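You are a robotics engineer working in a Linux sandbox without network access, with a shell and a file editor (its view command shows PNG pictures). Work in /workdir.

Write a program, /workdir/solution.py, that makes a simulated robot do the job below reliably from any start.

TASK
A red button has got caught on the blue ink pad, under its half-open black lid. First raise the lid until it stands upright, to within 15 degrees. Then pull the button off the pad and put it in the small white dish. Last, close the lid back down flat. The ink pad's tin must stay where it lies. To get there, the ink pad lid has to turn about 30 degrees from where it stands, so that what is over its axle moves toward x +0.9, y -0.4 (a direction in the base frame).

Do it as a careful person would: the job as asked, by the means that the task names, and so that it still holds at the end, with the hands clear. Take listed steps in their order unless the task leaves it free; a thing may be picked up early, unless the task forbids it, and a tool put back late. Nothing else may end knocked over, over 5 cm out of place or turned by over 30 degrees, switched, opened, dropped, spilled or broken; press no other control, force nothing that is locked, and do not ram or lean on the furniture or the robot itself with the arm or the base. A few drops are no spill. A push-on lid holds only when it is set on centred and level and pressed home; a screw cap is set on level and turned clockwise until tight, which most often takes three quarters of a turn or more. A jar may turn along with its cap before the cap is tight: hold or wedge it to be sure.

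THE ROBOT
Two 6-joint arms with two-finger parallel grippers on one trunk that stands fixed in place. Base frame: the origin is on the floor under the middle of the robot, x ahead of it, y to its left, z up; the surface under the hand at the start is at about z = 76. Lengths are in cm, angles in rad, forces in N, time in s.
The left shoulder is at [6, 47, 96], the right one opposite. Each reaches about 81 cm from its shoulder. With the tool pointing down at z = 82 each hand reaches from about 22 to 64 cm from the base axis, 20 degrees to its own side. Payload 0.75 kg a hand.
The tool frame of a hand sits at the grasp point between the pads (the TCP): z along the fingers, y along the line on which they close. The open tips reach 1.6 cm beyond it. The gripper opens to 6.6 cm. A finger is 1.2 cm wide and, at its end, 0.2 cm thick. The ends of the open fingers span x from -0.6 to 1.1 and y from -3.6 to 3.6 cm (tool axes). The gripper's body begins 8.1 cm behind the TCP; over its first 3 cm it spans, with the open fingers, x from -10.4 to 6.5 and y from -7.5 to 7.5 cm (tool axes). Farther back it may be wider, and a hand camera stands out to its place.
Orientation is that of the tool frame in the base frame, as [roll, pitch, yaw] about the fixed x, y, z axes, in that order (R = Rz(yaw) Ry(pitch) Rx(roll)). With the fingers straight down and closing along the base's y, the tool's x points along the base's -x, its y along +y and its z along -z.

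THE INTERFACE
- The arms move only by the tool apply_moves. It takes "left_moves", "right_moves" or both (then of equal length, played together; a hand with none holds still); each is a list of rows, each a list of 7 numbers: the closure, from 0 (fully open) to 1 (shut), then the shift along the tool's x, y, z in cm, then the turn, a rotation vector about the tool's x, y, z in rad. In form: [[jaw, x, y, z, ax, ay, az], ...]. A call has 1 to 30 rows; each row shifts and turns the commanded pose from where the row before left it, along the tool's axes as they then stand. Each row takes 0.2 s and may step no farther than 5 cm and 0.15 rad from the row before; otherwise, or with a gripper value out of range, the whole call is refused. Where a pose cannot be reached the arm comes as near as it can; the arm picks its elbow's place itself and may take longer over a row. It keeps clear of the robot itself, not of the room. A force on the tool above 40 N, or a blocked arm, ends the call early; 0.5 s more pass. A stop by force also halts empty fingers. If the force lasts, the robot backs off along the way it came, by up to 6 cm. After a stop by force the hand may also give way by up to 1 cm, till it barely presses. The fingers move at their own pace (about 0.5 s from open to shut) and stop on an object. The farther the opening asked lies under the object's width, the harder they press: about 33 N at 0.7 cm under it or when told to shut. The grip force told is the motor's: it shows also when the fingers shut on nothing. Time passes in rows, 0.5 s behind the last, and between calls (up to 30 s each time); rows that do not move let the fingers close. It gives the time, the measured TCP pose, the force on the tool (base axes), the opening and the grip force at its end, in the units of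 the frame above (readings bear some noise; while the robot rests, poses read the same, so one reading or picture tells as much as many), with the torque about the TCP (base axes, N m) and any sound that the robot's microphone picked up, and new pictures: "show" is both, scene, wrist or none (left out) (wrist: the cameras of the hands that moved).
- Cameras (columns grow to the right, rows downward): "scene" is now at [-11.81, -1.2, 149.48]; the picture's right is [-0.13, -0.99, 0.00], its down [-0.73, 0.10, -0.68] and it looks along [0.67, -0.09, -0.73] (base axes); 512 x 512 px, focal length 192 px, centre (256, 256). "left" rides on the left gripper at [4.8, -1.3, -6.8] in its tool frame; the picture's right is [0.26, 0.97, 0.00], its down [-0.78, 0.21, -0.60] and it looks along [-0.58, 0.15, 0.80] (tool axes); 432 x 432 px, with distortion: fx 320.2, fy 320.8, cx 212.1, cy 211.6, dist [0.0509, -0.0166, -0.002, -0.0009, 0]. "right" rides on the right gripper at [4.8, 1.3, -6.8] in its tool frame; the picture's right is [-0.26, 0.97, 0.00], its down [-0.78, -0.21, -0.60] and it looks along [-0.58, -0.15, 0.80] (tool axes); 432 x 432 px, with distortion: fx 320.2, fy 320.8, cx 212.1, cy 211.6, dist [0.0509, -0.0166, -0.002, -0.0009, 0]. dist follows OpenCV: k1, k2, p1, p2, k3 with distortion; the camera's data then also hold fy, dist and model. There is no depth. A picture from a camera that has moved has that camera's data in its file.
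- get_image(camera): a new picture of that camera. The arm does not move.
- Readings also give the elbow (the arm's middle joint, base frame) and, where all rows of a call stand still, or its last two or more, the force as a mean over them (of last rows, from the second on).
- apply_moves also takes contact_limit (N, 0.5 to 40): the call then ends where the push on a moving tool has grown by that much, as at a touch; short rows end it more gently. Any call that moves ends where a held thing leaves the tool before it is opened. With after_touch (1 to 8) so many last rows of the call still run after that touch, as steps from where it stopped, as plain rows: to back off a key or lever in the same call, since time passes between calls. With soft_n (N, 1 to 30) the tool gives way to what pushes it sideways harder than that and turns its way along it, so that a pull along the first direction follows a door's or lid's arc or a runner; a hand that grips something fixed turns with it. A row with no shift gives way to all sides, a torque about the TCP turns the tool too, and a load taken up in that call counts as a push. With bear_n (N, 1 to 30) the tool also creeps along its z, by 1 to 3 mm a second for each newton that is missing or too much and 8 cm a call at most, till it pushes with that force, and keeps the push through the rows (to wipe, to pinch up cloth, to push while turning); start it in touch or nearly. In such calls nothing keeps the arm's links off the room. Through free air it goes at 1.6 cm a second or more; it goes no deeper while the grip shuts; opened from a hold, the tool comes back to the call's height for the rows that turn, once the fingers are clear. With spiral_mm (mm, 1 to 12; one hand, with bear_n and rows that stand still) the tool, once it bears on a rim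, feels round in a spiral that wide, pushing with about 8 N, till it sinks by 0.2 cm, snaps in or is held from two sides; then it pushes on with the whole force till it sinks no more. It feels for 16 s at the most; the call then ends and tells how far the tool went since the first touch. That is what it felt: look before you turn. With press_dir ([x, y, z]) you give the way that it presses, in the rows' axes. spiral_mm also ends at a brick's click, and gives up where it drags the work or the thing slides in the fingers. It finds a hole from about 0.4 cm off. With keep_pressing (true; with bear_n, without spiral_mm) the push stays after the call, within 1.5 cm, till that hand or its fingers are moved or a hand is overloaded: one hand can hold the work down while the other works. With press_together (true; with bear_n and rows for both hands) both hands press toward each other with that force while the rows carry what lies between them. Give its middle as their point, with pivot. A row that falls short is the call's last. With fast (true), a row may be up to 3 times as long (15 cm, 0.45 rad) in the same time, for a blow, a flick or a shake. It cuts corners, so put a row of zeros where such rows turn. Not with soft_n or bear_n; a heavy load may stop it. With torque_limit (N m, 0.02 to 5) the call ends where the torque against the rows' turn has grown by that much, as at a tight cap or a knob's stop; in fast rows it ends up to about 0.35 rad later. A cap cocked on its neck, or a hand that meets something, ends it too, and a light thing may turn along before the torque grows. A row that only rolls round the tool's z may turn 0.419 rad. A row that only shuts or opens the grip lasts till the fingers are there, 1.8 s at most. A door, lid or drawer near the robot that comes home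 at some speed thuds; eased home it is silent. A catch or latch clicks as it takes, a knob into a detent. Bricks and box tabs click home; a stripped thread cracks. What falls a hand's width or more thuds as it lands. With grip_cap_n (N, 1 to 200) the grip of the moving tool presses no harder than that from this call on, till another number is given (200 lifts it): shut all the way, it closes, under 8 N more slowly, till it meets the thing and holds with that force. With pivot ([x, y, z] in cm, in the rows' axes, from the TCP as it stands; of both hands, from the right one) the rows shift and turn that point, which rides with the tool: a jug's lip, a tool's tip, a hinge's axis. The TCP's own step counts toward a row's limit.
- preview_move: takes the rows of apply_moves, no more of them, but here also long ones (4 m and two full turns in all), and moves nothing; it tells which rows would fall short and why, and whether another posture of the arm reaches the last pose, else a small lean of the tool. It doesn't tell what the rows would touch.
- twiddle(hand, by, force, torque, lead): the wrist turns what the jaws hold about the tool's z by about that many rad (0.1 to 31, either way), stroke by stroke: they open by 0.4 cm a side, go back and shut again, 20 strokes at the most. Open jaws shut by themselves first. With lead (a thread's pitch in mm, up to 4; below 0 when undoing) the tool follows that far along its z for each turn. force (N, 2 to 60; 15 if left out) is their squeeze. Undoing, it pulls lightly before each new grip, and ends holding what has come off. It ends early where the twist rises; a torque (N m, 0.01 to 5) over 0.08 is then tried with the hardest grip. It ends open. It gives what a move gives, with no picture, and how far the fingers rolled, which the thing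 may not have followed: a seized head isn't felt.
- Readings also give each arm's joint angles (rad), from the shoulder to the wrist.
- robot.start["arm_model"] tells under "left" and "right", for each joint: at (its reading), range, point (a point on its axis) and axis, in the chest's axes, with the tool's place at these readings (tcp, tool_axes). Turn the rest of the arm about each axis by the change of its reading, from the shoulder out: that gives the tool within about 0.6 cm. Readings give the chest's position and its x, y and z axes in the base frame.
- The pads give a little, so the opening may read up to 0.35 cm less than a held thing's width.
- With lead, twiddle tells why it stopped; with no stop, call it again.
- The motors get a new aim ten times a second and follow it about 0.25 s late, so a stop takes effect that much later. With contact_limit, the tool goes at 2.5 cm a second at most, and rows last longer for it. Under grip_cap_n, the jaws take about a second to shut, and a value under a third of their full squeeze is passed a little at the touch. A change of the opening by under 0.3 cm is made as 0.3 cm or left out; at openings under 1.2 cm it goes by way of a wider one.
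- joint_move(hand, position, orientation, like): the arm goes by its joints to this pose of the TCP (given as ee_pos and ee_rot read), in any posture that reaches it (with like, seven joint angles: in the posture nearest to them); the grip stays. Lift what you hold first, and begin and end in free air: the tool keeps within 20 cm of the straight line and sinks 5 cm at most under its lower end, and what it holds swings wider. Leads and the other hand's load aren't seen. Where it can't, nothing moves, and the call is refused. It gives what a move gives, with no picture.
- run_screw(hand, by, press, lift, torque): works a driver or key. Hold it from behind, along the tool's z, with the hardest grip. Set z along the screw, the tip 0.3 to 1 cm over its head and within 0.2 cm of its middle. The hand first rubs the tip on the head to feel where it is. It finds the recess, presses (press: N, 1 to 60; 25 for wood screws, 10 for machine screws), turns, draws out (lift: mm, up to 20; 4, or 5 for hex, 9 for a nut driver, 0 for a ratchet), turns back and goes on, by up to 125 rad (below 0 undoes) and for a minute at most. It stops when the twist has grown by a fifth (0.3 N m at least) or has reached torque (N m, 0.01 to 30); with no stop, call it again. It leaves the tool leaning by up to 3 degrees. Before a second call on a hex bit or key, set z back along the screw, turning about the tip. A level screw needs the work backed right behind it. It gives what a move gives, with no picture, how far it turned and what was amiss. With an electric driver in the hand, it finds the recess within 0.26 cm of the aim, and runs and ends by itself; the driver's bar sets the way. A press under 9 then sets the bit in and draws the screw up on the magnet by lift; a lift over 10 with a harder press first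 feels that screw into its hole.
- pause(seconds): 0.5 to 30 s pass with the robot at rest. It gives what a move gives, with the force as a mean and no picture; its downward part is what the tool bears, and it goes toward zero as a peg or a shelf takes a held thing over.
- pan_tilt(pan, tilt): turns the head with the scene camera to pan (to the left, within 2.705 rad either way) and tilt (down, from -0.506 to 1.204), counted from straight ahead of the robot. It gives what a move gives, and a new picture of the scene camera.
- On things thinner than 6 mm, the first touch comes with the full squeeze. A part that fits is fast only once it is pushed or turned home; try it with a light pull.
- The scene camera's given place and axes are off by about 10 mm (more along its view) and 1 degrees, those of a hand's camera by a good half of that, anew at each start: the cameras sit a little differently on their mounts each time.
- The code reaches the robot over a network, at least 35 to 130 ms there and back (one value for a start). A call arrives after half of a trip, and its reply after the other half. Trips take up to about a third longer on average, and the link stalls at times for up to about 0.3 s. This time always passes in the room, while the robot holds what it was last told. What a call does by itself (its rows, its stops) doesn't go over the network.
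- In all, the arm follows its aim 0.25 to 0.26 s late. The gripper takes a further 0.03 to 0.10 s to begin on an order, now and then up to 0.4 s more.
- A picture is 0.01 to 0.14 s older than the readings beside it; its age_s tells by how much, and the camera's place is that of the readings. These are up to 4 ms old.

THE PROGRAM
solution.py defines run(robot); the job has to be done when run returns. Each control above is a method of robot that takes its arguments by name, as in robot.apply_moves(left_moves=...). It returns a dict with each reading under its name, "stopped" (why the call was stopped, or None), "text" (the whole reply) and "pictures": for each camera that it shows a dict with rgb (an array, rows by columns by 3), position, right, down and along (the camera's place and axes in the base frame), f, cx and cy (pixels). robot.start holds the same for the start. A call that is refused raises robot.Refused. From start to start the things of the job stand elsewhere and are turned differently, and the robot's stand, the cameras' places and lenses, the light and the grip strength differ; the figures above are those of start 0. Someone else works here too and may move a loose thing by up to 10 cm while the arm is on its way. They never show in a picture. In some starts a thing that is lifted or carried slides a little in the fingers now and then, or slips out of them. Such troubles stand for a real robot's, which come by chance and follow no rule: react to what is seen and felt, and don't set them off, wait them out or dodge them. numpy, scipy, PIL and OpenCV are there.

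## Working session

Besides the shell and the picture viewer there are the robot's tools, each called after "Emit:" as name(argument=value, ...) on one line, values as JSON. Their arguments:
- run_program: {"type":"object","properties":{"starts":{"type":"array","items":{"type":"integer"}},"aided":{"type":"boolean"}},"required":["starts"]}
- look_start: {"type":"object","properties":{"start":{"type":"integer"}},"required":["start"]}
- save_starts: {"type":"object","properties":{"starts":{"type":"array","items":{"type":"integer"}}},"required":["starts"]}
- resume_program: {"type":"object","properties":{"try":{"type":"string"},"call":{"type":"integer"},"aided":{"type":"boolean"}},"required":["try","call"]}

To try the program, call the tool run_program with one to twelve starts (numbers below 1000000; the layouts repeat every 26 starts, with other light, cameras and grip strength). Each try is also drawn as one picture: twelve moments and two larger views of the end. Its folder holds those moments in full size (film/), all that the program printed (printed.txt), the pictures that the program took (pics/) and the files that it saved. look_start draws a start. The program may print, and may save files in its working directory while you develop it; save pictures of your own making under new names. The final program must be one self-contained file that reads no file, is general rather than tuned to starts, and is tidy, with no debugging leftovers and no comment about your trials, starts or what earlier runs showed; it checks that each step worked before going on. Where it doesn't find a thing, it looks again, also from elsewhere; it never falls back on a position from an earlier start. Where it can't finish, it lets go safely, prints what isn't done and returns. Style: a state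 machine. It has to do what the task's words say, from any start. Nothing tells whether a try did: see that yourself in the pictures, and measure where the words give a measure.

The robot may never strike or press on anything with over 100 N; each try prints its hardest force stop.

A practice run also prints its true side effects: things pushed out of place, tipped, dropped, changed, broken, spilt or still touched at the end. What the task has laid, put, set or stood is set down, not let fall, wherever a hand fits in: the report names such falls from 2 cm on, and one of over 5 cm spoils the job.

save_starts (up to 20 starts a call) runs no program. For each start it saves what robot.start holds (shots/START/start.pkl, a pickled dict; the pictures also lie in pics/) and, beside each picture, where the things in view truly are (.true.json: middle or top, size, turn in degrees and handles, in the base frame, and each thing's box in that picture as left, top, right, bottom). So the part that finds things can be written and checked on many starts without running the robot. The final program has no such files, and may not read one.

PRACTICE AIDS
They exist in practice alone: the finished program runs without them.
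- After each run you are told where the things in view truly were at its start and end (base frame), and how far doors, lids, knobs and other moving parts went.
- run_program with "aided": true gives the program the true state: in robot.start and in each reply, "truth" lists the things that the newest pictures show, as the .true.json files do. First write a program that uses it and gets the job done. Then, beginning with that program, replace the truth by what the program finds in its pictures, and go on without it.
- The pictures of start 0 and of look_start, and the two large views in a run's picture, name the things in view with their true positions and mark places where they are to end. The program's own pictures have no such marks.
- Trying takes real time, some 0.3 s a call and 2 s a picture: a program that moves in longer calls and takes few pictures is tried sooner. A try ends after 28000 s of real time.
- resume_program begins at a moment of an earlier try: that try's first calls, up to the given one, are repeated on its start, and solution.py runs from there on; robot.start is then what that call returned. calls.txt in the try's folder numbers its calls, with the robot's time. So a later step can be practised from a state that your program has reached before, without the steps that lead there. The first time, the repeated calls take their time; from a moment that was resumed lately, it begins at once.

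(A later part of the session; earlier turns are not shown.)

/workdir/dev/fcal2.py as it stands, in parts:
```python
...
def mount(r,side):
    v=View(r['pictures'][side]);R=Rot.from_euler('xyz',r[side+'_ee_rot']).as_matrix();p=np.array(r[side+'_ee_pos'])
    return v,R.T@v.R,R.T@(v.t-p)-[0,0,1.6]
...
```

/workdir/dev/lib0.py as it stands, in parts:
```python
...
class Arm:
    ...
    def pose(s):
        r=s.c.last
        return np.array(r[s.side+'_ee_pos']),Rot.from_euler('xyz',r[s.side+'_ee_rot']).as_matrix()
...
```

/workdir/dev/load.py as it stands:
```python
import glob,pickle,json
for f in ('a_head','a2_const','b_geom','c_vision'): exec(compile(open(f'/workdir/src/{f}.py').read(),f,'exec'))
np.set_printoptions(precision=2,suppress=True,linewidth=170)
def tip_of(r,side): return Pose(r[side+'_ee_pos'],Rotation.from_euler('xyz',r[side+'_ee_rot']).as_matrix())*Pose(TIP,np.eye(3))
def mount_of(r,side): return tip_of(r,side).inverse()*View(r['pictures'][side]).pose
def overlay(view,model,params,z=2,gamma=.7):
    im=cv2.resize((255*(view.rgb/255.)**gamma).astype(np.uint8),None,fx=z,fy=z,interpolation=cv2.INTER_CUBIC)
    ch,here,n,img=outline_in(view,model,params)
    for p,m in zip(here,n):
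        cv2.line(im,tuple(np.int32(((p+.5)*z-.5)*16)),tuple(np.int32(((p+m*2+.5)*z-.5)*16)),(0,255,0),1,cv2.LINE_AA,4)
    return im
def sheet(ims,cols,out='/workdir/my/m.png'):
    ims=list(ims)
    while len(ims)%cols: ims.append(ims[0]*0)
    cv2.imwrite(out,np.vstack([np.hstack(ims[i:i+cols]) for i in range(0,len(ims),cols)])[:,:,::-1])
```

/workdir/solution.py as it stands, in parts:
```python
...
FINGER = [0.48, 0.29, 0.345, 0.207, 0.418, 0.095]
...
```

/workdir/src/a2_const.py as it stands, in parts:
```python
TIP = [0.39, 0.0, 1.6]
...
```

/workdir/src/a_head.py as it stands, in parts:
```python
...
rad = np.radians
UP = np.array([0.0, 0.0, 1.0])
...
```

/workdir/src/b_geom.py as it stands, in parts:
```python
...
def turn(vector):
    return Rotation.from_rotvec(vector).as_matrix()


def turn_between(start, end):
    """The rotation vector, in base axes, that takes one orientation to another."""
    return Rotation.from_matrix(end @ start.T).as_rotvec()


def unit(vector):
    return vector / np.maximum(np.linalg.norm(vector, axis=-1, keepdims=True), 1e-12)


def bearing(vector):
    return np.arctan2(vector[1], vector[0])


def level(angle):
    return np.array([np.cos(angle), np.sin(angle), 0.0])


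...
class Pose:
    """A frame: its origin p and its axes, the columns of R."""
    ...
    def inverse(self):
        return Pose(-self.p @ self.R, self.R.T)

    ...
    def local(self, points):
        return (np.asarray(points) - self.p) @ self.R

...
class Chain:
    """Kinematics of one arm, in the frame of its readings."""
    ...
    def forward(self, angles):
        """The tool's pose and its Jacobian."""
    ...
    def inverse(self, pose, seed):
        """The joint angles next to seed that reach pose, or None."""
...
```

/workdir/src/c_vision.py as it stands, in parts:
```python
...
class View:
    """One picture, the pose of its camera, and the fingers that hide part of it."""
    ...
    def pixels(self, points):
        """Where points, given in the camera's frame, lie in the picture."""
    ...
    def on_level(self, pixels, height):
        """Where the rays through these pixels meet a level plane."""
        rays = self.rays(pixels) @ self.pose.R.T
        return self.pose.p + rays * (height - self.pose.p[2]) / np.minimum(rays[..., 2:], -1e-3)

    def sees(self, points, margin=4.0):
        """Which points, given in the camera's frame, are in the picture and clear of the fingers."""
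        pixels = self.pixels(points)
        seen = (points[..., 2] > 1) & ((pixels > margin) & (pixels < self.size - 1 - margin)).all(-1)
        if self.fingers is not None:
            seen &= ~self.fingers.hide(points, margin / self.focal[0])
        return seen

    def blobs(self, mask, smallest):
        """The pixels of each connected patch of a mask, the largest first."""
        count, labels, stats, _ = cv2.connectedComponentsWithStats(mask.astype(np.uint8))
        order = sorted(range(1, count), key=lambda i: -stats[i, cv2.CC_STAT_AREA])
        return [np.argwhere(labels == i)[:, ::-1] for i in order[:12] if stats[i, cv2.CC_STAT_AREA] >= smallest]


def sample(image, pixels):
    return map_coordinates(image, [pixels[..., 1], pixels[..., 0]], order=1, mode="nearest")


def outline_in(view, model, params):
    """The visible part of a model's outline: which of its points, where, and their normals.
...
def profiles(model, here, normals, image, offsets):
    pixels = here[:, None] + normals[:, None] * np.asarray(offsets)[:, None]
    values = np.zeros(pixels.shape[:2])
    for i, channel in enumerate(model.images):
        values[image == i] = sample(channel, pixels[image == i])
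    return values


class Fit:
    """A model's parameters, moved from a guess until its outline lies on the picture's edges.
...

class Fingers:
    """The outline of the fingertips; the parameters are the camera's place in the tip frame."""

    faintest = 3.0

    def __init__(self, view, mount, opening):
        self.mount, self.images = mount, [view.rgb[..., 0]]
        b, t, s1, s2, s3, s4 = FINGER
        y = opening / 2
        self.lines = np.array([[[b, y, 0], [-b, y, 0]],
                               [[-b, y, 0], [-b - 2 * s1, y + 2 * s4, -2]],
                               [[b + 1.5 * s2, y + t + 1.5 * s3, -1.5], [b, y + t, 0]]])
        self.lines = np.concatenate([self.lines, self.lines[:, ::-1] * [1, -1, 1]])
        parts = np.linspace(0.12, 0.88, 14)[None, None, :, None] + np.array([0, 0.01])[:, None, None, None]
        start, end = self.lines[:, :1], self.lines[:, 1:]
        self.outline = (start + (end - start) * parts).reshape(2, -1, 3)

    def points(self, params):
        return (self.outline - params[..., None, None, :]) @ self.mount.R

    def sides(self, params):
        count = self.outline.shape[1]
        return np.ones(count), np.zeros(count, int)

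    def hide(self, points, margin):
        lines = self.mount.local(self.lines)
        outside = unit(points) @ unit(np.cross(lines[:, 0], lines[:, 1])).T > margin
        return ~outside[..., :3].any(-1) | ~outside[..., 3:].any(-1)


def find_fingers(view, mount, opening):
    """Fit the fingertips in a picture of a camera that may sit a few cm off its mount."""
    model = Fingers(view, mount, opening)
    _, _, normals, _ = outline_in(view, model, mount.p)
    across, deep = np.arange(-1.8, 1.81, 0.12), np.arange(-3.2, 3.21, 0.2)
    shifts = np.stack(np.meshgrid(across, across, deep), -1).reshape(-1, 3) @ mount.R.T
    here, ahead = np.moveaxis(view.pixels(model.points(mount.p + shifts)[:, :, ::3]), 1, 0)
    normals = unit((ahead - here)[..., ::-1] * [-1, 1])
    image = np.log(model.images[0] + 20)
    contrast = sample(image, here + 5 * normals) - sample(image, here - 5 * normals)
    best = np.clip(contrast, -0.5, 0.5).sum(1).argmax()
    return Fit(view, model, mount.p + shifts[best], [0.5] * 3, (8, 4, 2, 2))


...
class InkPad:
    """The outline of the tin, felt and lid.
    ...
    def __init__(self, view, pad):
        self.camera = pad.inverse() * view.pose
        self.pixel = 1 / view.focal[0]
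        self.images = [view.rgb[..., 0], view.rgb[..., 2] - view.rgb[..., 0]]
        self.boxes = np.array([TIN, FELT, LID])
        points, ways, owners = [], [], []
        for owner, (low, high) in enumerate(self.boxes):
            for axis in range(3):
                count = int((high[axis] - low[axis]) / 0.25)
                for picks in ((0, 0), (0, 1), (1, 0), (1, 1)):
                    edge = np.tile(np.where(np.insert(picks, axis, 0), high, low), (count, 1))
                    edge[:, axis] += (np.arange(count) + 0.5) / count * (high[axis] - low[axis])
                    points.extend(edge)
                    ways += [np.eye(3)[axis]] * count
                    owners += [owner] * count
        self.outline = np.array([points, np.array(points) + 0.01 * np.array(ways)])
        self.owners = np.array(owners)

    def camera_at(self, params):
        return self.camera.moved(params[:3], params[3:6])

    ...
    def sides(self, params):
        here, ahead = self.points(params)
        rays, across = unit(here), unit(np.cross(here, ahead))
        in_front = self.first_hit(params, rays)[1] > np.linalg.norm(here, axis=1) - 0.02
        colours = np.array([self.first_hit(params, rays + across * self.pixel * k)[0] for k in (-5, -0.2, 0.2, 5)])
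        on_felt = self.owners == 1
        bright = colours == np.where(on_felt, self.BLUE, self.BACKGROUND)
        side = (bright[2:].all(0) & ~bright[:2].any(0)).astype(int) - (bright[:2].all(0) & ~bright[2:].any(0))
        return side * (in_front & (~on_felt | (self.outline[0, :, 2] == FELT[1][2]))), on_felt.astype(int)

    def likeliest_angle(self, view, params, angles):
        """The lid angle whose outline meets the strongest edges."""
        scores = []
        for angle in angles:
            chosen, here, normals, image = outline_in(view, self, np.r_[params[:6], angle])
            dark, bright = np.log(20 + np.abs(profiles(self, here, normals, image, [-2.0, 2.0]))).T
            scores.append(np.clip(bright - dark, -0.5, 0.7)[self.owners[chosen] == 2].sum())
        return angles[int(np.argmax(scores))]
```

Emit:
run_program(starts=[5,2], aided=true)

```text
start 5: the program ran to its end; ended at 59 s after 28 calls; force stops 0; side effects: none; picture: runs/007_start5/film.png
truly, at the start (base frame, cm): ink pad lid middle [42.6, -11.0, 80.3], turned to 59.7 degrees (shut 0.0, open 180.0); button middle [40.3, -12.7, 77.4], turned 175.0 degrees; bead dish top [49.5, 6.3, 77.0], turned -90.0 degrees; white bead dish middle [49.5, 6.3, 77.8], turned -90.0 degrees; ink pad middle [40.5, -10.0, 76.6], turned -115.0 degrees; coral floss skein middle [49.5, 31.2, 76.7], turned -92.0 degrees; teal floss skein middle [51.9, 31.0, 76.7], turned -89.0 degrees; yellow floss skein middle [54.3, 30.8, 76.7], turned -90.0 degrees; floss tray middle [54.5, 31.0, 77.1], turned -90.0 degrees; small findings box lid middle [60.1, -14.9, 78.1], turned 137.0 degrees; small findings box middle [60.1, -14.9, 77.3], turned 137.0 degrees; seed bead organiser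 lid middle [67.8, -6.0, 78.6], turned to -0.0 degrees (shut 0.0, open 180.0)
truly, at the end (base frame, cm): ink pad lid middle [42.6, -11.0, 80.3], turned to 59.7 degrees (shut 0.0, open 180.0); bead dish top [49.5, 6.3, 77.0], turned -90.0 degrees; coral floss skein middle [49.5, 31.2, 76.7], turned -92.0 degrees; teal floss skein middle [51.9, 31.0, 76.7], turned -89.0 degrees; ink pad middle [40.5, -10.0, 76.6], turned -115.0 degrees; yellow floss skein middle [54.3, 30.8, 76.7], turned -90.0 degrees; floss tray middle [54.5, 31.0, 77.1], turned -90.0 degrees; white bead dish middle [49.5, 6.3, 77.8], turned -90.0 degrees; tailor's chalk middle [56.2, -49.4, 76.3], turned -55.0 degrees
truly, parts that move: ink pad lid turns from 0 (shut) to 180 (open) degrees: 59.7 at the start, 59.7 to 59.7 on the way, 59.7 at the end; seed bead organiser lid turns from 0 (shut) to 180 (open) degrees: -0 at the start, -0 to -0 on the way, -0 at the end; cut bead organiser lid turns from 0 (shut) to 180 (open) degrees: -0 at the start, -0 to -0 on the way, -0 at the end
-0.18  0.05] run [-420   99 -220  626  208 -622] lag [  5 -10   7  -5  -4   7] 
p15_0_10   r err [0.04 0.18 0.12] [0.31 0.08 0.27] run [ 156 -294  446 -249 -246 -485] lag [ -6  30 -11   3   9   0] 
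p45_15_13  r err [ 0.05 -0.25  0.26] [ 0.19 -0.23 -0.34] run [ -99 -282  454   19 -429 -602] lag [ 0 18 -5 -5 10  4] 
p-55_0_10  r err [-0.38  0.3  -0.61] [-0.44  0.43  0.19] run [  162   659 -1074   106   680  1886] lag [ 1 -2  1 -3  1 -2] 
p-25_0_10  r err [ 0.02 -0.22 -0.26] [-0.15 -0.25  0.1 ] run [   5 -201  333    0 -142 -515] lag [-1 26  4 -5  0  5] 
d12_94_4   r err [ 0.06 -0.06  0.07] [-0.14 -0.   -0.09] run [ -123   302  -730    16   359 -1445] lag [ 5  0 -4 -5  4  6] 
d7_88_14   r err [-0.22  0.11 -0.01] [-0.05 -0.21 -0.02] run [   1   71   87    2 -334    0] lag [ 5 -5  9 -6 -2  8] 
d5_83_16   r err [-0.09 -0.46 -0.31] [-0.69  0.45  0.12] run [ -5 117 -53   5 -98  -6] lag [  2 -12  20  -4  -1   0] 
d0_82_30   r err [ 0.35 -0.07  0.09] [ 0.16 -0.03 -0.44] run [   3   44   -6    0 -308    6] lag [-1 -3  1 -2  6 -2] 
           r err [ 0.14 -0.11 -0.05] [ 0.1  -0.15 -0.03] run [   0    5 -200    0  234    0] lag [ 1 -9 17 -1 -5 -2] 
park       r err [0.51 0.14 0.77] [ 1.26 -1.36  0.11] run [ -342 -1161  1567   141   434   504] lag [ -5  12  -7   0  -3 -15] 
p-25_0_16  l err [-0.41 -0.19 -0.57] [ 0.81 -0.38  0.27] run [  599   884 -1335  -154   293   -14] lag [  4 -12  14  -3  -8   7] 
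p-25_20_12 l err [ 0.28  0.4  -1.07] [1.1  0.38 0.4 ] run [  32    6  489 -278 -658  150] lag [-3  5  3 -2  0 -1] 
p-55_0_10  l err [ 0.06 -0.15  1.16] [-0.82 -0.53 -0.1 ] run [-187  198 -527  289  539 -839] lag [ 2 -7 -1 -2  3  5] 
p-55_20_14 l err [ 0.11 -0.06 -0.09] [ 0.03  0.26 -0.11] run [  19 -421  886  -47 -796   48] lag [ -5  25 -10   5   8 -10] 
d12_94_0   l err [-0.22  0.02  0.15] [-0.14 -0.02 -0.3 ] run [-302   25 -264   -6  623 -116] lag [  2 -14   4   6   3  -3] 
d7_88_0    l err [ 0.21  0.04 -0.05] [-0.01 -0.15  0.22] run [  -2  244 -209   -2  -33    3] lag [ -1 -10  -2   2   7  -9] 
d5_83_0    l err [-0.15 -0.07 -0.15] [ 0.26  0.15 -0.13] run [  3 130 -71   2 -57  -1] lag [-1 -7 -2  2  9 -4] 
d0_82_4    l err [-0.17  0.03 -0.02] [0.29 0.18 0.22] run [  -3  196 -348    2   78   -2] lag [  3 -10   3   2   7   1] 
           l err [ 0.18 -0.17 -0.36] [-0.23 -0.25  0.11] run [   0   55 -349    0  308   -1] lag [  0   6 -16   4   3  -4] 
park       l err [0.02 0.12 0.28] [-0.7  -0.9  -0.08] run [ -160 -1195  1745   149    70   552] lag [ -2  18 -14   3  -4 -16]

start 2: the program ran to its end; ended at 62 s after 30 calls; force stops 0; side effects: none; picture: runs/007_start2/film.png
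truly, at the start (base frame, cm): ink pad lid middle [42.6, -6.0, 80.3], turned to 59.7 degrees (shut 0.0, open 180.0); button middle [40.8, -3.8, 77.4], turned 101.0 degrees; bead dish top [49.5, 11.3, 77.0], turned -90.0 degrees; white bead dish middle [49.5, 11.3, 77.8], turned -90.0 degrees; ink pad middle [40.5, -5.0, 76.6], turned -115.0 degrees; coral floss skein middle [49.5, 36.2, 76.7], turned -92.0 degrees; small findings box lid middle [60.1, -9.8, 78.1], turned 137.0 degrees; teal floss skein middle [51.9, 36.0, 76.7], turned -89.0 degrees; small findings box middle [60.1, -9.8, 77.3], turned 137.0 degrees; yellow floss skein middle [54.3, 35.8, 76.7], turned -90.0 degrees; floss tray middle [54.5, 36.0, 77.1], turned -90.0 degrees; seed bead organiser lid middle [67.8, -1.0, 78.6], turned to -0.0 degrees (shut 0.0, open 180.0); seed bead organiser middle [67.9, -1.0, 77.5], turned 47.0 degrees
truly, at the end (base frame, cm): ink pad lid middle [42.6, -6.0, 80.3], turned to 59.7 degrees (shut 0.0, open 180.0); bead dish top [49.5, 11.3, 77.0], turned -90.0 degrees; coral floss skein middle [49.5, 36.2, 76.7], turned -92.0 degrees; teal floss skein middle [51.9, 36.0, 76.7], turned -89.0 degrees; yellow floss skein middle [54.3, 35.8, 76.7], turned -90.0 degrees; floss tray middle [54.5, 36.0, 77.1], turned -90.0 degrees; white bead dish middle [49.5, 11.3, 77.8], turned -90.0 degrees; ink pad middle [40.5, -5.0, 76.6], turned -115.0 degrees; tailor's chalk middle [56.2, -44.3, 76.3], turned -55.0 degrees
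truly, parts that move: ink pad lid turns from 0 (shut) to 180 (open) degrees: 59.7 at the start, 59.7 to 59.7 on the way, 59.7 at the end; seed bead organiser lid turns from 0 (shut) to 180 (open) degrees: -0 at the start, -0 to -0 on the way, -0 at the end; cut bead organiser lid turns from 0 (shut) to 180 (open) degrees: -0 at the start, -0 to -0 on the way, -0 at the end
91  503    6 -467 -560] lag [ 3 16 -1  2  5  8] 
p-25_0_10  r err [-0.   -0.17 -0.58] [-0.92  0.42  0.5 ] run [ 128  524 -878   92  624 1315] lag [ -3 -10   5  -1   2  -9] 
d12_94_14  r err [ 0.01 -0.15 -0.15] [-0.23  0.21 -0.35] run [ -129   139  -441    57    35 -1487] lag [  1 -12  13  -1   1   8] 
d7_88_24   r err [-0.18  0.32 -0.13] [-0.27  0.1   0.18] run [   1   91   63    1 -334   -5] lag [  3   4 -26  -3  27  10] 
d5_83_26   r err [0.33 0.49 1.08] [ 1.39 -1.13  0.17] run [  -6  108  -35    3 -113   -3] lag [  4  -1 -11  -1  18   6] 
unreachable 
           r err [-0.14 -0.18 -3.98] [-0.87  0.85 -0.09] run [   0    8 -170    0  174    0] lag [ 2  9 10  2 -5  2] 
park       r err [-0.3  -0.19  0.34] [ 0.53 -0.39 -0.35] run [ -392 -1197  1596   135   404   508] lag [-1 15 -7  4 -2 -6] 
p-25_0_16  l err [-0.05 -0.04 -0.16] [ 0.4  -0.31 -0.19] run [ 560  648 -929 -150  127  -12] lag [ -2 -13   8  -1  -5   2] 
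p-25_0_10  l err [ 0.09  0.08 -0.01] [ 0.29 -0.13  0.27] run [ -77  231 -159    8  -76  -74] lag [  2 -11   4  -6   7   7] 
p-25_0_7   l err [-0.06  0.07 -0.16] [ 0.28  0.12 -0.3 ] run [ -31  140 -178    4   35  -36] lag [  2 -10   6  -6  -3   0] 
p-25_0_10  l err [-0.15  0.07 -0.92] [0.69 0.31 0.21] run [  31 -144  179    1  -41   36] lag [-1 33 -1 -4  0  1] 
p-25_20_12 l err [ 0.05 -0.05  0.3 ] [-0.14 -0.25  0.21] run [ 117 -237  521 -304 -531  276] lag [ 0 29 -5 -6  6  6] 
p-55_0_10  l err [-0.11 -0.02 -0.02] [-0.12  0.17  0.19] run [-208  157 -396  309  476 -898] lag [  3 -13   8  -4  -4   8] 
p-55_20_14 l err [-0.01 -0.15  0.26] [-0.28 -0.09 -0.24] run [   8 -338  669  -24 -679   18] lag [ 0 26 -7  0  7  0] 
p-25_0_10  l err [ 0.09  0.17 -0.13] [ 0.29 -0.14 -0.07] run [  79  414 -798   47  737  596] lag [ -1 -16  11  -7  -5  -1] 
d12_94_0   l err [-0.08 -0.02  0.01] [-0.65  0.53  0.26] run [-389 -409  501    4   10 -639] lag [-2 23 -1  8 -5  0] 
d7_88_0    l err [-0.02 -0.03  0.09] [-0.07  0.06 -0.26] run [   5  227 -163  -15  -64    4] lag [ -2 -17  10   7   8  -7] 
d5_83_0    l err [ 0.03 -0.14 -0.04] [-0.25 -0.16 -0.32] run [  0 131 -55  -2 -76   5] lag [ -1 -16  10   7   2  -7] 
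d0_82_0    l err [-0.02 -0.04 -0.1 ] [0.11 0.28 0.09] run [  -1  218 -378   -2  165    5] lag [ -1 -10   0   7   1   0] 
           l err [-0.01  0.13 -0.68] [0.27 0.15 0.11] run [   0  -44 -185    0  229    0] lag [ -3  29  23   4 -17   1] 
park       l err [ 0.23 -0.18  0.6 ] [-0.7  -1.02 -0.43] run [ -93 -996 1345  147   53  556] lag [  0  18  -6   3 -10  -6]
```

```bash
cd /workdir; cat > dev/t_k.py <<'E'
exec(open('/workdir/dev/load.py').read())
import re
for run in ('007_start5','007_start2'):
    log=pickle.load(open(f'runs/{run}/log.pkl','rb'));st=log[0][1]
    lines=[l for l in open(f'runs/{run}/printed.txt') if l[:2] in('p-','p1','p4') or l[0]=='d']
    recs=[x for x in log if x[0] not in('start','park')]
    pad=Pose([40.5,-10 if run[-1]=='5' else -5,76],turn(UP*rad(-25)))
    for side in('right','left'):
        ch=Chain(st['arm_model'][side],Pose(st['chest position'],np.transpose(st['chest axes'])))
        r=[r for t,r in log if t=='park' and side in r['pictures']][0];m=mount_of(st,side);f=find_fingers(View(r['pictures'][side]),m,6.6);print(run,side,'mount',f.params-m.p,f.support);m=Pose(f.params,m.R)
        O=[];T=[];Lg=[]
        for l,(tag,r) in zip(lines,recs):
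            if side not in r['pictures']:continue
            q=np.array(r[side+'_joint angles'])[ch.joints];tool,J=ch.forward(q)
            lag=np.array(re.search(r'lag \[([^\]]*)',l).group(1).split(),float)
            tau=J.T@np.r_[np.array(r[side+'_ft_force'])/100,r[side+'_ft_torque']];T.append(tau);Lg.append(lag)
            if run[-1]=='2' and side=='right':print(f'{tag:12s}',lag,tau)
            if tag[0]!='p':continue
            rd=tip_of(r,side);v=View(r['pictures'][side],rd*m);v.fingers=Fingers(v,m,6.6);mod=InkPad(v,pad)
            blue=(v.rgb[...,2]-np.maximum(v.rgb[...,0],v.rgb[...,1]))/(v.rgb[...,2]+10)>.35
            c=v.on_level(v.blobs(blue,200)[0],77.2).mean(0);g=np.r_[-pad.local(c)[:2],0,0,0,0,rad(59.7)]
            f=Fit(v,mod,g,[1,1,1,.06,.06,.06,.01],(16,12,8,4,2,2));tp=pad*mod.camera_at(f.params)*m.inverse()
            if f.support>.75:O.append((tag,q,J,rd,tp,f.support))
        def res(x):
            out=[]
            for tag,q,J,rd,tp,s in O:
                e=ch.forward(q+x[:6])[0]*Pose(TIP,np.eye(3));b=ch.forward(q)[0]*Pose(TIP,np.eye(3))
                out.append(np.r_[tp.p-rd.p-(e.p-b.p),np.degrees(turn_between(rd.R,tp.R)-turn_between(b.R,e.R))])
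            return np.array(out)
        def res2(x): return np.array([np.r_[tp.p-rd.p-rd.R@x[:3]-x[6:9],np.degrees(turn_between(rd.R,tp.R)-rd.R@x[3:6]-x[9:12])] for tag,q,J,rd,tp,s in O])
        w=np.array([1,1,1,.2,.2,.2]);x=least_squares(lambda x:(res(x)*w).ravel(),np.zeros(6)).x;x2=least_squares(lambda x:np.r_[(res2(x)*w).ravel(),x*.05],np.zeros(12)).x
        print('joint offsets',np.degrees(x),'rms',np.sqrt((res(x)**2).mean(0)),'\n tool+base',x2[:3],np.degrees(x2[3:6]),x2[6:9],np.degrees(x2[9:]),res2(x2).std(0))
        if run[-1]=='5' or side=='left':
          for (tag,q,J,rd,tp,s),e in zip(O,res(x)): print(f'  {tag:12s}',round(s,2),tp.p-rd.p,np.degrees(turn_between(rd.R,tp.R)),'res',e)
E
python3 dev/t_k.py
```

```text
007_start5 right mount [ 0.01 -0.31 -0.33] 1.0
joint offsets [-0.17  0.25 -0.75 -1.49  2.07  1.97] rms [0.06 0.05 0.08 0.24 0.3  0.21] 
 tool+base [-0.04 -0.05  0.13] [-0.22  0.34  2.35] [ 0.35 -0.65  0.3 ] [-2.43 -0.72  0.58] [0.04 0.08 0.05 0.27 0.53 0.25]
  p-25_0_16    1.0 [ 0.4  -0.84  0.27] [-1.98 -0.75 -1.81] res [-0.05 -0.13  0.08  0.06 -0.02  0.22]
  p-25_0_10    1.0 [ 0.36 -0.7   0.18] [-2.24 -0.5  -1.8 ] res [-0.01 -0.    0.01 -0.16 -0.08 -0.08]
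  p-25_0_7     1.0 [ 0.37 -0.68  0.17] [-2.21 -0.27 -1.81] res [ 0.05  0.03  0.01 -0.13 -0.02 -0.16]
  p-25_0_10    0.99 [ 0.35 -0.68  0.12] [-2.24 -0.51 -1.76] res [-0.02  0.02 -0.05 -0.16 -0.11 -0.04]
  p-25_20_12   0.88 [ 0.46 -0.56  0.21] [-1.7  -2.11 -2.05] res [-0.11  0.01 -0.17 -0.41 -0.75  0.09]
  p-25_-15_4   0.98 [ 0.26 -0.81  0.15] [-2.01  0.52 -1.3 ] res [ 0.11 -0.03  0.06  0.45  0.19 -0.08]
  p15_0_10     0.96 [ 0.39 -0.69  0.15] [-2.18  0.14 -1.87] res [ 0.09 -0.02 -0.03 -0.11  0.34 -0.31]
  p-55_0_10    0.99 [ 0.34 -0.7   0.25] [-1.91 -0.77 -1.5 ] res [-0.03  0.07  0.1   0.2  -0.32  0.41]
  p-25_0_10    1.0 [ 0.35 -0.69  0.12] [-2.23 -0.47 -1.86] res [-0.02  0.01 -0.04 -0.16 -0.06 -0.15]
007_start5 left mount [0.06 0.44 0.15] 1.0
joint offsets [ 0.05 -1.67  1.92  0.35 -1.41 -1.1 ] rms [0.12 0.18 0.13 0.21 0.43 0.39] 
 tool+base [ 0.43 -0.09 -0.73] [ 0.53 -0.64  0.5 ] [ 0.22 -0.19 -0.02] [-0.28 -0.15 -0.61] [0.09 0.14 0.12 0.13 0.2  0.25]
  p-25_0_16    0.99 [-0.33 -0.07  0.63] [-0.88 -0.22 -0.93] res [-0.13 -0.09  0.05  0.32 -0.12  0.27]
  p-25_20_12   0.9 [-0.35 -0.09  0.42] [-0.94 -0.84 -0.99] res [-0.07 -0.2  -0.19 -0.08 -0.75  0.37]
  p-55_0_10    1.0 [-0.16 -0.03  0.66] [-0.99 -0.02 -1.24] res [-0.01  0.06  0.    0.18  0.3  -0.09]
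  p-55_20_14   0.9 [-0.12  0.5   0.72] [-1.16 -0.35 -1.6 ] res [ 0.19  0.27  0.16 -0.2   0.25 -0.61]
007_start2 right mount [-0.23 -0.42 -0.45] 1.0
p-25_0_16    [ -3. -20.  24.   1. -11.   0.] [ 0.02  2.85  6.55  0.16  4.67 -0.03]
p-25_0_10    [  4.  -7. -13.  -5.  10.   5.] [ 0.08 -3.16 -2.23 -0.07 -0.14 -0.  ]
p-25_0_7     [  7.  -5. -14.  -3.  13.   8.] [ 0.32 -2.9  -2.35  0.01 -0.41 -0.02]
p-25_0_10    [-1. 40. -9.  1.  8.  1.] [-0.42  2.43 -0.65 -0.1  -1.9  -0.02]
p-25_20_12   [ -1.  -6. -10.  -1.   3.  -3.] [ 0.01 -1.46 -0.46 -0.03  0.3   0.01]
p-25_-15_4   [ 2. -9.  3. -1. -3.  7.] [ 1.91  2.47  6.39 -0.21  4.72  0.01]
p15_0_10     [-1. 30. -9.  0. 11.  8.] [-0.46  0.03 -5.34 -0.   -3.75  0.09]
p45_15_13    [ 3. 16. -1.  2.  5.  8.] [ 0.89  0.1  -4.71  0.11 -2.62 -0.04]
p-25_0_10    [ -3. -10.   5.  -1.   2.  -9.] [-0.55  1.73  5.91 -0.36  4.15 -0.06]
d12_94_14    [  1. -12.  13.  -1.   1.   8.] [-0.1   3.25  6.51 -0.15  5.8   0.01]
d7_88_24     [  3.   4. -26.  -3.  27.  10.] [-0.48  1.42  4.37 -0.01  4.23  0.09]
d5_83_26     [  4.  -1. -11.  -1.  18.   6.] [0.45 0.57 3.27 0.07 3.5  0.03]
joint offsets [ 1.    0.18 -0.27 -1.71 -0.52  4.  ] rms [0.1  0.08 0.11 0.36 0.26 0.14] 
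 tool+base [ 0.01 -0.07 -0.95] [-0.26  0.07  3.54] [-0.07  0.48 -0.97] [-0.6  -1.9   0.86] [0.05 0.07 0.04 0.12 0.22 0.14]
007_start2 left mount [-0.73  0.26  0.4 ] 0.9404761904761905
joint offsets [-1.67 -1.34  2.25  2.81 -0.2   1.41] rms [0.22 0.15 0.13 0.34 0.44 0.26] 
 tool+base [ 0.75  0.01 -0.57] [-0.93 -1.9  -0.89] [ 0.7   0.59 -0.45] [-0.38  4.55  2.69] [0.22 0.26 0.16 0.14 0.26 0.3 ]
  p-25_0_16    0.99 [-0.28  0.99 -0.01] [-0.33  2.26  3.1 ] res [-0.27  0.09 -0.03  0.18 -0.57 -0.17]
  p-25_0_10    0.99 [-0.    0.79  0.13] [-0.39  2.55  3.54] res [-0.09 -0.09 -0.01  0.32 -0.23  0.08]
  p-25_0_7     1.0 [0.08 0.73 0.16] [-0.4   2.47  3.5 ] res [-0.09 -0.1  -0.04  0.4  -0.29  0.13]
  p-25_0_10    0.99 [-0.    0.8   0.13] [-0.33  2.58  3.48] res [-0.09 -0.08 -0.03  0.36 -0.18 -0.04]
  p-25_20_12   0.86 [ 0.25  1.43 -0.48] [-0.8   1.99  4.52] res [ 0.09  0.05 -0.25 -0.07 -0.85  0.39]
  p-55_0_10    0.97 [-0.01  0.84  0.23] [-1.07  2.75  3.7 ] res [ 0.06 -0.08  0.12 -0.14  0.06  0.06]
  p-55_20_14   0.92 [0.47 1.68 0.09] [-1.66  3.3   3.84] res [ 0.51  0.38  0.23 -0.63  0.49 -0.56]
  p-25_0_10    1.0 [0.   0.82 0.14] [-0.46  2.56  3.43] res [-0.08 -0.07 -0.    0.25 -0.21 -0.05]
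```

```bash
cd /workdir; cat > src/a2_const.py <<'E'
# The hand. The tip frame has the tool's axes and lies midway between the fingers' ends.
TIP = [0.39, 0.0, 1.6]
FULL_OPENING = 6.6
FINGER_HALF_WIDTH, FINGER_THICKNESS = 0.48, 0.29
FINGER_FRONT, FINGER_BACK, FINGER_OUTSIDE, FINGER_INSIDE = 0.345, 0.207, 0.418, 0.095  # slopes of its faces
HAND_BODY = [[-10.8, -7.5, -12.7], [6.1, 7.5, -9.7]]

# The things, as boxes (two corners) or rings (middle radius, half thickness).
TABLE = 76.0
TIN = [[-3.6, -5.5, 0.0], [3.6, 5.5, 0.83]]
FELT = [[-3.12, -5.04, 0.83], [3.12, 5.04, 1.2]]
LID = [[-7.4, -5.53, 0.03], [-0.13, 5.53, 0.77]]
HINGE = [3.75, 0.0, 0.8]
OPENS_TOWARD = [0.9, -0.4, 0.0]
BUTTON = (0.9, 0.2)
DISH_RIM = (4.38, 0.12)
DISH_HEIGHT, DISH_DEPTH, DISH_FOOT = 2.8, 2.1, 2.6

E
python3 - <<'E'
s=open('/workdir/src/c_vision.py').read()
a=s.index("        b, t, s1, s2, s3, s4 = FINGER");b=s.index("        self.lines = np.concatenate")
s=s[:a]+'''        end, front, back = (finger_corners(opening, depth) for depth in (0.0, 2.0, 1.5))
        self.lines = np.array([[end[1], end[0]], [end[0], front[0]], [back[2], end[2]]])
'''+s[b:]
s=s.replace('''class Fingers:
''','''def finger_corners(opening, depth):
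    """The corners of a cut through the +y finger, this far from its end, in the tip frame."""
    front, back = -FINGER_HALF_WIDTH - FINGER_FRONT * depth, FINGER_HALF_WIDTH + FINGER_BACK * depth
    inner = opening / 2 + FINGER_INSIDE * depth
    outer = opening / 2 + FINGER_THICKNESS + FINGER_OUTSIDE * depth
    return np.array([[front, inner, -depth], [back, inner, -depth], [back, outer, -depth], [front, outer, -depth]])


class Fingers:
''')
s=s.replace("    _, _, normals, _ = outline_in(view, model, mount.p)\n","")
s=s.replace("np.arange(-1.8, 1.81, 0.12), np.arange(-3.2, 3.21, 0.2)","np.arange(-1.65, 1.66, 0.15), np.arange(-3.3, 3.31, 0.3)")
s=s.replace('''        self.pixel = 1 / view.focal[0]
''','''        self.pixel, self.with_lid = 1 / view.focal[0], True
''')
s=s.replace('''        return side * (in_front & (~on_felt | (self.outline[0, :, 2] == FELT[1][2]))), on_felt.astype(int)
''','''        wanted = np.where(on_felt, self.outline[0, :, 2] == FELT[1][2], self.with_lid or self.owners == 0)
        return side * (in_front & wanted), on_felt.astype(int)
''')
a=s.index("    def likeliest_angle")
s=s[:a]+'''    def likely_angles(self, view, params):
        """The few lid angles at which the lid's outline meets the most edges."""
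        angles, scores = rad(np.arange(0, 151, 2.5)), []
        for angle in angles:
            chosen, here, normals, image = outline_in(view, self, np.r_[params[:6], angle])
            values = np.log(20 + np.abs(profiles(self, here, normals, image, np.arange(-3.0, 3.1))))
            scores.append(np.minimum((values[:, 3:] - values[:, :-3]).max(1), 0.5)[self.owners[chosen] == 2].sum())
        padded = np.r_[-np.inf, scores, -np.inf]
        peaks = np.flatnonzero((padded[1:-1] >= padded[:-2]) & (padded[1:-1] > padded[2:]))
        return angles[sorted(peaks, key=lambda i: -scores[i])[:3]]


def felts_in(view):
    """Poses of the blue patches that have about the felt's size, the likeliest first."""
    red, green, blue = np.moveaxis(view.rgb, -1, 0)
    blueness = (blue - np.maximum(red, green)) / (blue + 15)
    mask = cv2.morphologyEx((blueness > 0.3).astype(np.uint8), cv2.MORPH_OPEN, np.ones((2, 2)))
    length, width = np.subtract(*FELT[::-1])[[1, 0]]
    found = []
    for blob in view.blobs(mask, 20):
        points = view.on_level(blob, TABLE + FELT[1][2])
        corners = cv2.boxPoints(cv2.minAreaRect(points[:, :2].astype(np.float32)))
        short, long = sorted(np.diff(corners[:3], axis=0), key=np.linalg.norm)
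        misfit = abs(np.linalg.norm(long) / length - 1) + 0.5 * abs(np.linalg.norm(short) / width - 1)
        if misfit < 0.55:
            normal = np.cross([*long, 0.0], UP)
            heading = bearing(normal * np.sign(normal @ OPENS_TOWARD))
            found.append((misfit - 2 * blueness[blob[:, 1], blob[:, 0]].mean(),
                          Pose([*corners.mean(0), TABLE], turn(UP * heading))))
    return [pose for _, pose in sorted(found, key=lambda item: item[0])]


def fit_pad(view, pad, angle):
    """Fit the whole pad where the camera's pose is roughly known; angle is the lid's expected one."""
    model = InkPad(view, pad)
    spread = np.array([1.0, 1.0, 1.0, 0.06, 0.06, 0.06, 0.1])
    guesses = [np.r_[np.zeros(6), angle]]
    for felt in felts_in(view)[:1]:
        aligned = pad.inverse() * pad * felt.inverse() * view.pose
        guesses.append(np.r_[aligned.p - model.camera.p, turn_between(model.camera.R, aligned.R), angle])
    model.with_lid = False
    base = max((Fit(view, model, guess, spread, (14, 10, 6, 3, 2)) for guess in guesses), key=lambda fit: fit.count)
    model.with_lid = True
    return max((Fit(view, model, np.r_[base.params[:6], start], spread, (5, 3, 2, 2))
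                for start in (angle, *model.likely_angles(view, base.params))), key=lambda fit: fit.count)


# ---------------------------------------------------------------- the button and the dish

class Ring:
    """The outline of a round, nearly level rim; the parameters are its middle and its tilt."""

    faintest = 2.5

    def __init__(self, view, shape, image):
        self.camera, (self.radius, self.tube), self.images = view.pose, shape, [image]
        self.spokes = np.array([level(angle) for angle in np.arange(90) * rad(4)])

    def points(self, params):
        R = turn([*params[3:], 0.0])
        spokes, tangents = self.spokes @ R.T, np.cross(UP, self.spokes) @ R.T
        core = params[:3] + self.radius * spokes
        edge = core + self.tube * unit(np.cross(core - self.camera.p, tangents))
        return self.camera.local([edge, edge + 0.01 * tangents])

    def sides(self, params):
        return -np.ones(len(self.spokes)), np.zeros(len(self.spokes), int)


def redness(view):
    red, green, blue = np.moveaxis(view.rgb, -1, 0)
    return (red - np.maximum(green, blue)) / (red + 15)


def buttons_in(view, height):
    """The middles of red patches that have about the button's size at this height."""
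    found = []
    for blob in view.blobs(redness(view) > 0.42, 3):
        points = view.on_level(blob, height)
        (x, y), radius = cv2.minEnclosingCircle(points[:, :2].astype(np.float32))
        if 0.4 < radius / sum(BUTTON) < 1.7:
            found.append(np.array([x, y, height]))
    return found


def fit_button(view, middle, height_spread):
    model = Ring(view, BUTTON, view.rgb[..., 0] - view.rgb[..., 1:].mean(-1))
    return Fit(view, model, np.r_[middle, 0, 0], [0.5, 0.5, height_spread, 0.02, 0.02], (8, 4, 2, 2))


def dishes_in(view, near, within):
    """Places around a point where a bright, even disc of the dish's size lies, the likeliest first."""
    step, height = 0.35, TABLE + DISH_HEIGHT
    ticks = np.arange(-within - 6, within + 6, step)
    grid = np.stack(np.broadcast_arrays(near[0] + ticks[:, None], near[1] + ticks, height), -1)
    points = view.pose.local(grid)
    seen = view.sees(points, 1.0)
    white = np.log(20 + sample(view.rgb.min(-1), view.pixels(points)))

    def ring(image, radius):
        shifts = [np.rint(radius / step * level(angle)[:2]).astype(int) for angle in np.arange(24) * rad(15)]
        return np.array([np.roll(image, shift, (0, 1)) for shift in shifts])

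    valid = ring(seen, 3.6) & ring(seen, 5.4)
    contrast = np.where(valid, np.clip(ring(white, 3.6) - ring(white, 5.4), -0.3, 0.3), 0.05).mean(0)
    inside = np.concatenate([ring(np.where(seen, white, np.nan), radius) for radius in (1.2, 2.4, 3.4)])
    count = np.maximum(np.isfinite(inside).sum(0), 1)
    mean = np.nansum(inside, 0) / count
    uneven = np.nansum(np.abs(inside - mean), 0) / count
    dimness = np.log(20 + np.percentile(view.rgb.min(-1), 97)) - mean
    score = contrast - 0.6 * uneven - 0.25 * np.maximum(dimness, 0)
    score[(valid.mean(0) < 0.35) | (np.linalg.norm(grid[..., :2] - near[:2], axis=-1) > within)] = -1
    found = []
    while score.max() > 0.03 and len(found) < 3:
        found.append(grid[np.unravel_index(score.argmax(), score.shape)])
        print("      dish score", found[-1], score.max())  # DEV
        score[np.linalg.norm(grid - found[-1], axis=-1) < 6] = -1
    return found


def fit_dish(view, middle):
    model = Ring(view, DISH_RIM, view.rgb.mean(-1))
    return Fit(view, model, np.r_[middle, 0, 0], [1.0, 1.0, 1.0, 0.04, 0.04], (12, 8, 4, 2, 2))

'''
s=s.replace("pad.inverse() * pad * felt.inverse()","felt.inverse()")
open('/workdir/src/c_vision.py','w').write(s)
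E
cat > dev/t_s.py <<'E'
exec(open('/workdir/dev/load.py').read())
import io,contextlib,time
for s in range(40):
    r=pickle.load(open(f'shots/{s}/start.pkl','rb'));T={}
    for c in('scene','left','right'):
        for t in json.load(open(f'shots/{s}/pics/000_{c}.true.json'))['things']:T[t['name']]=t
    v=View(r['pictures']['scene']);P=np.array(T['ink pad']['centre']);D=np.array(T['white bead dish']['centre'])
    F=felts_in(v);b=io.StringIO();t=time.time()
    with contextlib.redirect_stdout(b): Ds=dishes_in(v,P,35)
    sc=[round(float(l.split()[-1]),2) for l in b.getvalue().splitlines()]
    print(s,'felt',[((f.p-P)[:2].round(1).tolist(),round(np.degrees(bearing(f.R[:,0])))) for f in F],'dish',[(d-D)[:2].round(1).tolist() for d in Ds],sc,'btn',[(x-T['button']['centre'])[:2].round(1).tolist() for x in buttons_in(v,77.4)] if 'button' in T else '')
print(time.time()-t)
E
python3 dev/t_s.py
```

```text
0 felt [([1.2, -0.9], -25)] dish [[2.5, 0.5], [-0.3, -32.8], [0.8, 6.4]] [0.19, 0.15, 0.13] btn [[1.8, -0.6]]
1 felt [([-1.8, -0.9], -25), ([40.3, -16.0], -100)] dish [[-1.0, -0.2], [17.2, -32.1], [-3.8, -32.1]] [0.19, 0.15, 0.08] btn [[-1.0, -0.6], [46.0, -110.1]]
2 felt [([1.3, -1.3], -25)] dish [[1.1, 6.4], [17.2, 5.4], [14.1, -28.9]] [0.17, 0.16, 0.14] btn [[2.1, -0.9]]
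3 felt [([-0.6, -1.4], -26)] dish [[-0.6, 6.1], [20.0, -34.9], [19.0, -7.9]] [0.17, 0.14, 0.13] btn [[0.2, -1.2]]
4 felt [([-1.9, 0.2], -25)] dish [[-1.7, 7.5], [-0.3, -0.6], [17.6, -5.8]] [0.17, 0.13, 0.1] btn [[-1.1, 0.6]]
5 felt [([-0.2, 0.1], -24)] dish [[10.9, 7.5], [0.1, 1.2], [-1.0, 7.1]] [0.21, 0.21, 0.16] btn []
6 felt [([-1.7, -2.6], -26)] dish [[-0.6, -2.0], [18.3, -35.2], [-3.4, -33.8]] [0.13, 0.11, 0.04] btn [[-1.0, -2.2]]
7 felt [([0.7, -0.2], -27), ([41.4, -15.0], 56)] dish [[21.4, -33.5]] [0.05] btn []
8 felt [([-0.8, -1.3], -23)] dish [[0.1, 0.1], [-1.3, 6.1], [20.0, -34.2]] [0.15, 0.15, 0.12] btn 
9 felt [([2.1, 0.5], -26)] dish [[1.5, 8.5], [3.6, 1.9], [0.4, -31.0]] [0.15, 0.14, 0.14] btn [[2.9, 1.0]]
10 felt [([-0.9, -0.0], -27)] dish [[0.8, 0.8], [18.3, -30.0], [-0.6, 6.8]] [0.21, 0.13, 0.12] btn [[0.1, 0.2], [45.8, -114.2]]
11 felt [([-0.4, -0.9], -24)] dish [[-0.6, 5.7], [20.0, -33.5], [0.4, -0.2]] [0.17, 0.13, 0.13] btn [[0.6, -0.6]]
12 felt [([-0.5, -1.4], -24)] dish [[0.1, -0.2], [-1.0, 5.7], [17.9, -7.2]] [0.19, 0.16, 0.14] btn [[0.4, -1.0], [493.3, 2.3]]
13 felt [([-0.8, -1.6], -25)] dish [[0.1, -0.6], [-1.0, 5.4], [17.9, -7.9]] [0.2, 0.16, 0.1] btn [[0.3, -1.3]]
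14 felt [([2.2, 1.1], -25)] dish [[3.6, 2.9], [22.5, -31.4], [0.8, -30.7]] [0.19, 0.13, 0.1] btn [[3.1, 1.8]]
15 felt [([-1.4, -2.3], -25)] dish [[10.2, 3.6], [10.6, -30.3], [-1.3, 4.7]] [0.18, 0.15, 0.14] btn [[-0.7, -1.8]]
16 felt [([1.2, 1.1], -25)] dish [[1.5, 8.5], [2.2, 1.2], [0.1, -30.7]] [0.19, 0.16, 0.12] btn [[10.9, 51.1]]
17 felt [([0.4, -0.2], -25)] dish [[11.6, 7.1], [1.1, 1.2], [0.1, 7.1]] [0.18, 0.18, 0.15] btn []
18 felt [([-0.3, -1.0], -26)] dish [[0.8, -1.6], [16.5, -29.6], [12.0, -20.2]] [0.16, 0.13, 0.09] btn [[0.4, -0.8], [12.6, 47.2], [46.4, -115.1]]
19 felt [([-0.9, -1.2], -26)] dish [[10.6, 6.1], [0.4, 0.5], [-1.0, 6.4]] [0.16, 0.11, 0.09] btn [[-0.3, -1.3], [10.7, 42.9], [10.8, 50.0]]
20 felt [([-1.8, -0.6], -25)] dish [[-2.0, 6.4], [16.5, -6.5], [14.4, -28.6]] [0.15, 0.15, 0.13] btn []
21 felt [([1.0, -0.8], -26)] dish [[1.1, 6.8], [-0.6, -32.8], [-0.6, -22.6]] [0.18, 0.15, 0.14] btn [[1.5, -0.7], [14.9, 50.0]]
22 felt [([-0.3, -0.9], -25), ([42.4, -16.1], -103)] dish [[14.4, 6.1], [-0.6, 6.1], [19.0, -31.7]] [0.19, 0.18, 0.14] btn [[0.8, -0.6]]
23 felt [([-1.4, 0.3], -26)] dish [[-0.6, 6.8], [-0.6, 0.5], [16.9, -29.3]] [0.2, 0.17, 0.16] btn []
24 felt [([1.1, 0.8], -26)] dish [[1.1, 7.8], [2.9, 1.9], [0.1, -31.0]] [0.18, 0.13, 0.12] btn [[2.2, 1.2]]
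25 felt [([-1.0, 0.4], -24)] dish [[-0.6, 1.9], [10.6, -11.4], [9.9, 5.7]] [0.14, 0.13, 0.12] btn [[-0.3, 0.9]]
26 felt [([0.2, -1.2], -25)] dish [[1.8, -2.0], [0.4, 5.7], [20.7, -34.2]] [0.14, 0.13, 0.12] btn [[11.7, 46.2], [1.1, -0.9], [11.6, 39.3], [25.7, 67.0]]
27 felt [([0.4, -1.3], -27)] dish [[12.3, 5.0], [20.0, -35.2], [0.4, 5.7]] [0.22, 0.18, 0.17] btn [[1.3, -1.0], [11.3, 49.3], [49.9, -116.6]]
28 felt [([1.8, 0.8], -26)] dish [[3.2, 2.2], [2.2, 8.2], [0.1, -31.0]] [0.19, 0.17, 0.13] btn [[2.5, 1.2]]
29 felt [([1.4, 0.7], -25), ([38.7, -6.0], -18)] dish [[12.3, 7.8], [0.8, 7.8], [2.2, 1.9]] [0.2, 0.18, 0.18] btn [[55.1, -113.2]]
30 felt [([-1.0, 1.3], -24), ([36.9, -3.8], -86)] dish [[0.4, 2.9], [-0.6, 8.9], [9.9, 8.5]] [0.19, 0.17, 0.16] btn [[-0.3, 1.8]]
31 felt [([1.1, -1.4], -26)] dish [[1.5, 5.4], [-0.6, -23.3], [17.6, -10.7]] [0.19, 0.13, 0.12] btn [[2.2, -1.2]]
32 felt [([-2.8, 3.2], -24)] dish [[-3.4, 9.2], [16.5, -28.6], [12.7, -5.1]] [0.14, 0.13, 0.12] btn [[-1.8, 3.4]]
33 felt [([-1.4, 0.5], -24)] dish [[-0.6, 1.9], [18.3, -31.7], [10.2, -12.5]] [0.16, 0.13, 0.11] btn [[-0.6, 0.7], [49.7, -112.7]]
34 felt [([-1.8, 2.6], -23)] dish [[-1.7, 10.3], [17.9, -29.6], [17.2, -3.0]] [0.17, 0.14, 0.13] btn [[-0.7, 2.8]]
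35 felt [([-2.5, -0.6], -25)] dish [[-2.0, 6.4], [-1.0, -1.6], [10.2, -26.8]] [0.12, 0.08, 0.06] btn [[42.2, -121.0]]
36 felt [([-1.0, -1.6], -24)] dish [[9.9, 5.7], [-1.7, 5.7], [-2.7, -23.0]] [0.27, 0.2, 0.15] btn []
37 felt [([1.4, 0.4], -26), ([44.0, -15.0], 66)] dish [[1.5, 8.2], [-0.3, -21.2], [-0.3, -31.4]] [0.2, 0.11, 0.11] btn []
38 felt [([-0.3, 1.3], -24)] dish [[1.1, 0.8], [15.1, 8.9], [20.0, -28.9]] [0.18, 0.17, 0.17] btn []
39 felt [([0.7, 0.3], -25)] dish [[11.3, 6.8], [0.1, 7.5], [19.7, -5.8]] [0.21, 0.17, 0.14] btn [[1.5, 0.5], [48.0, -114.8]]
0.146223783493042
```

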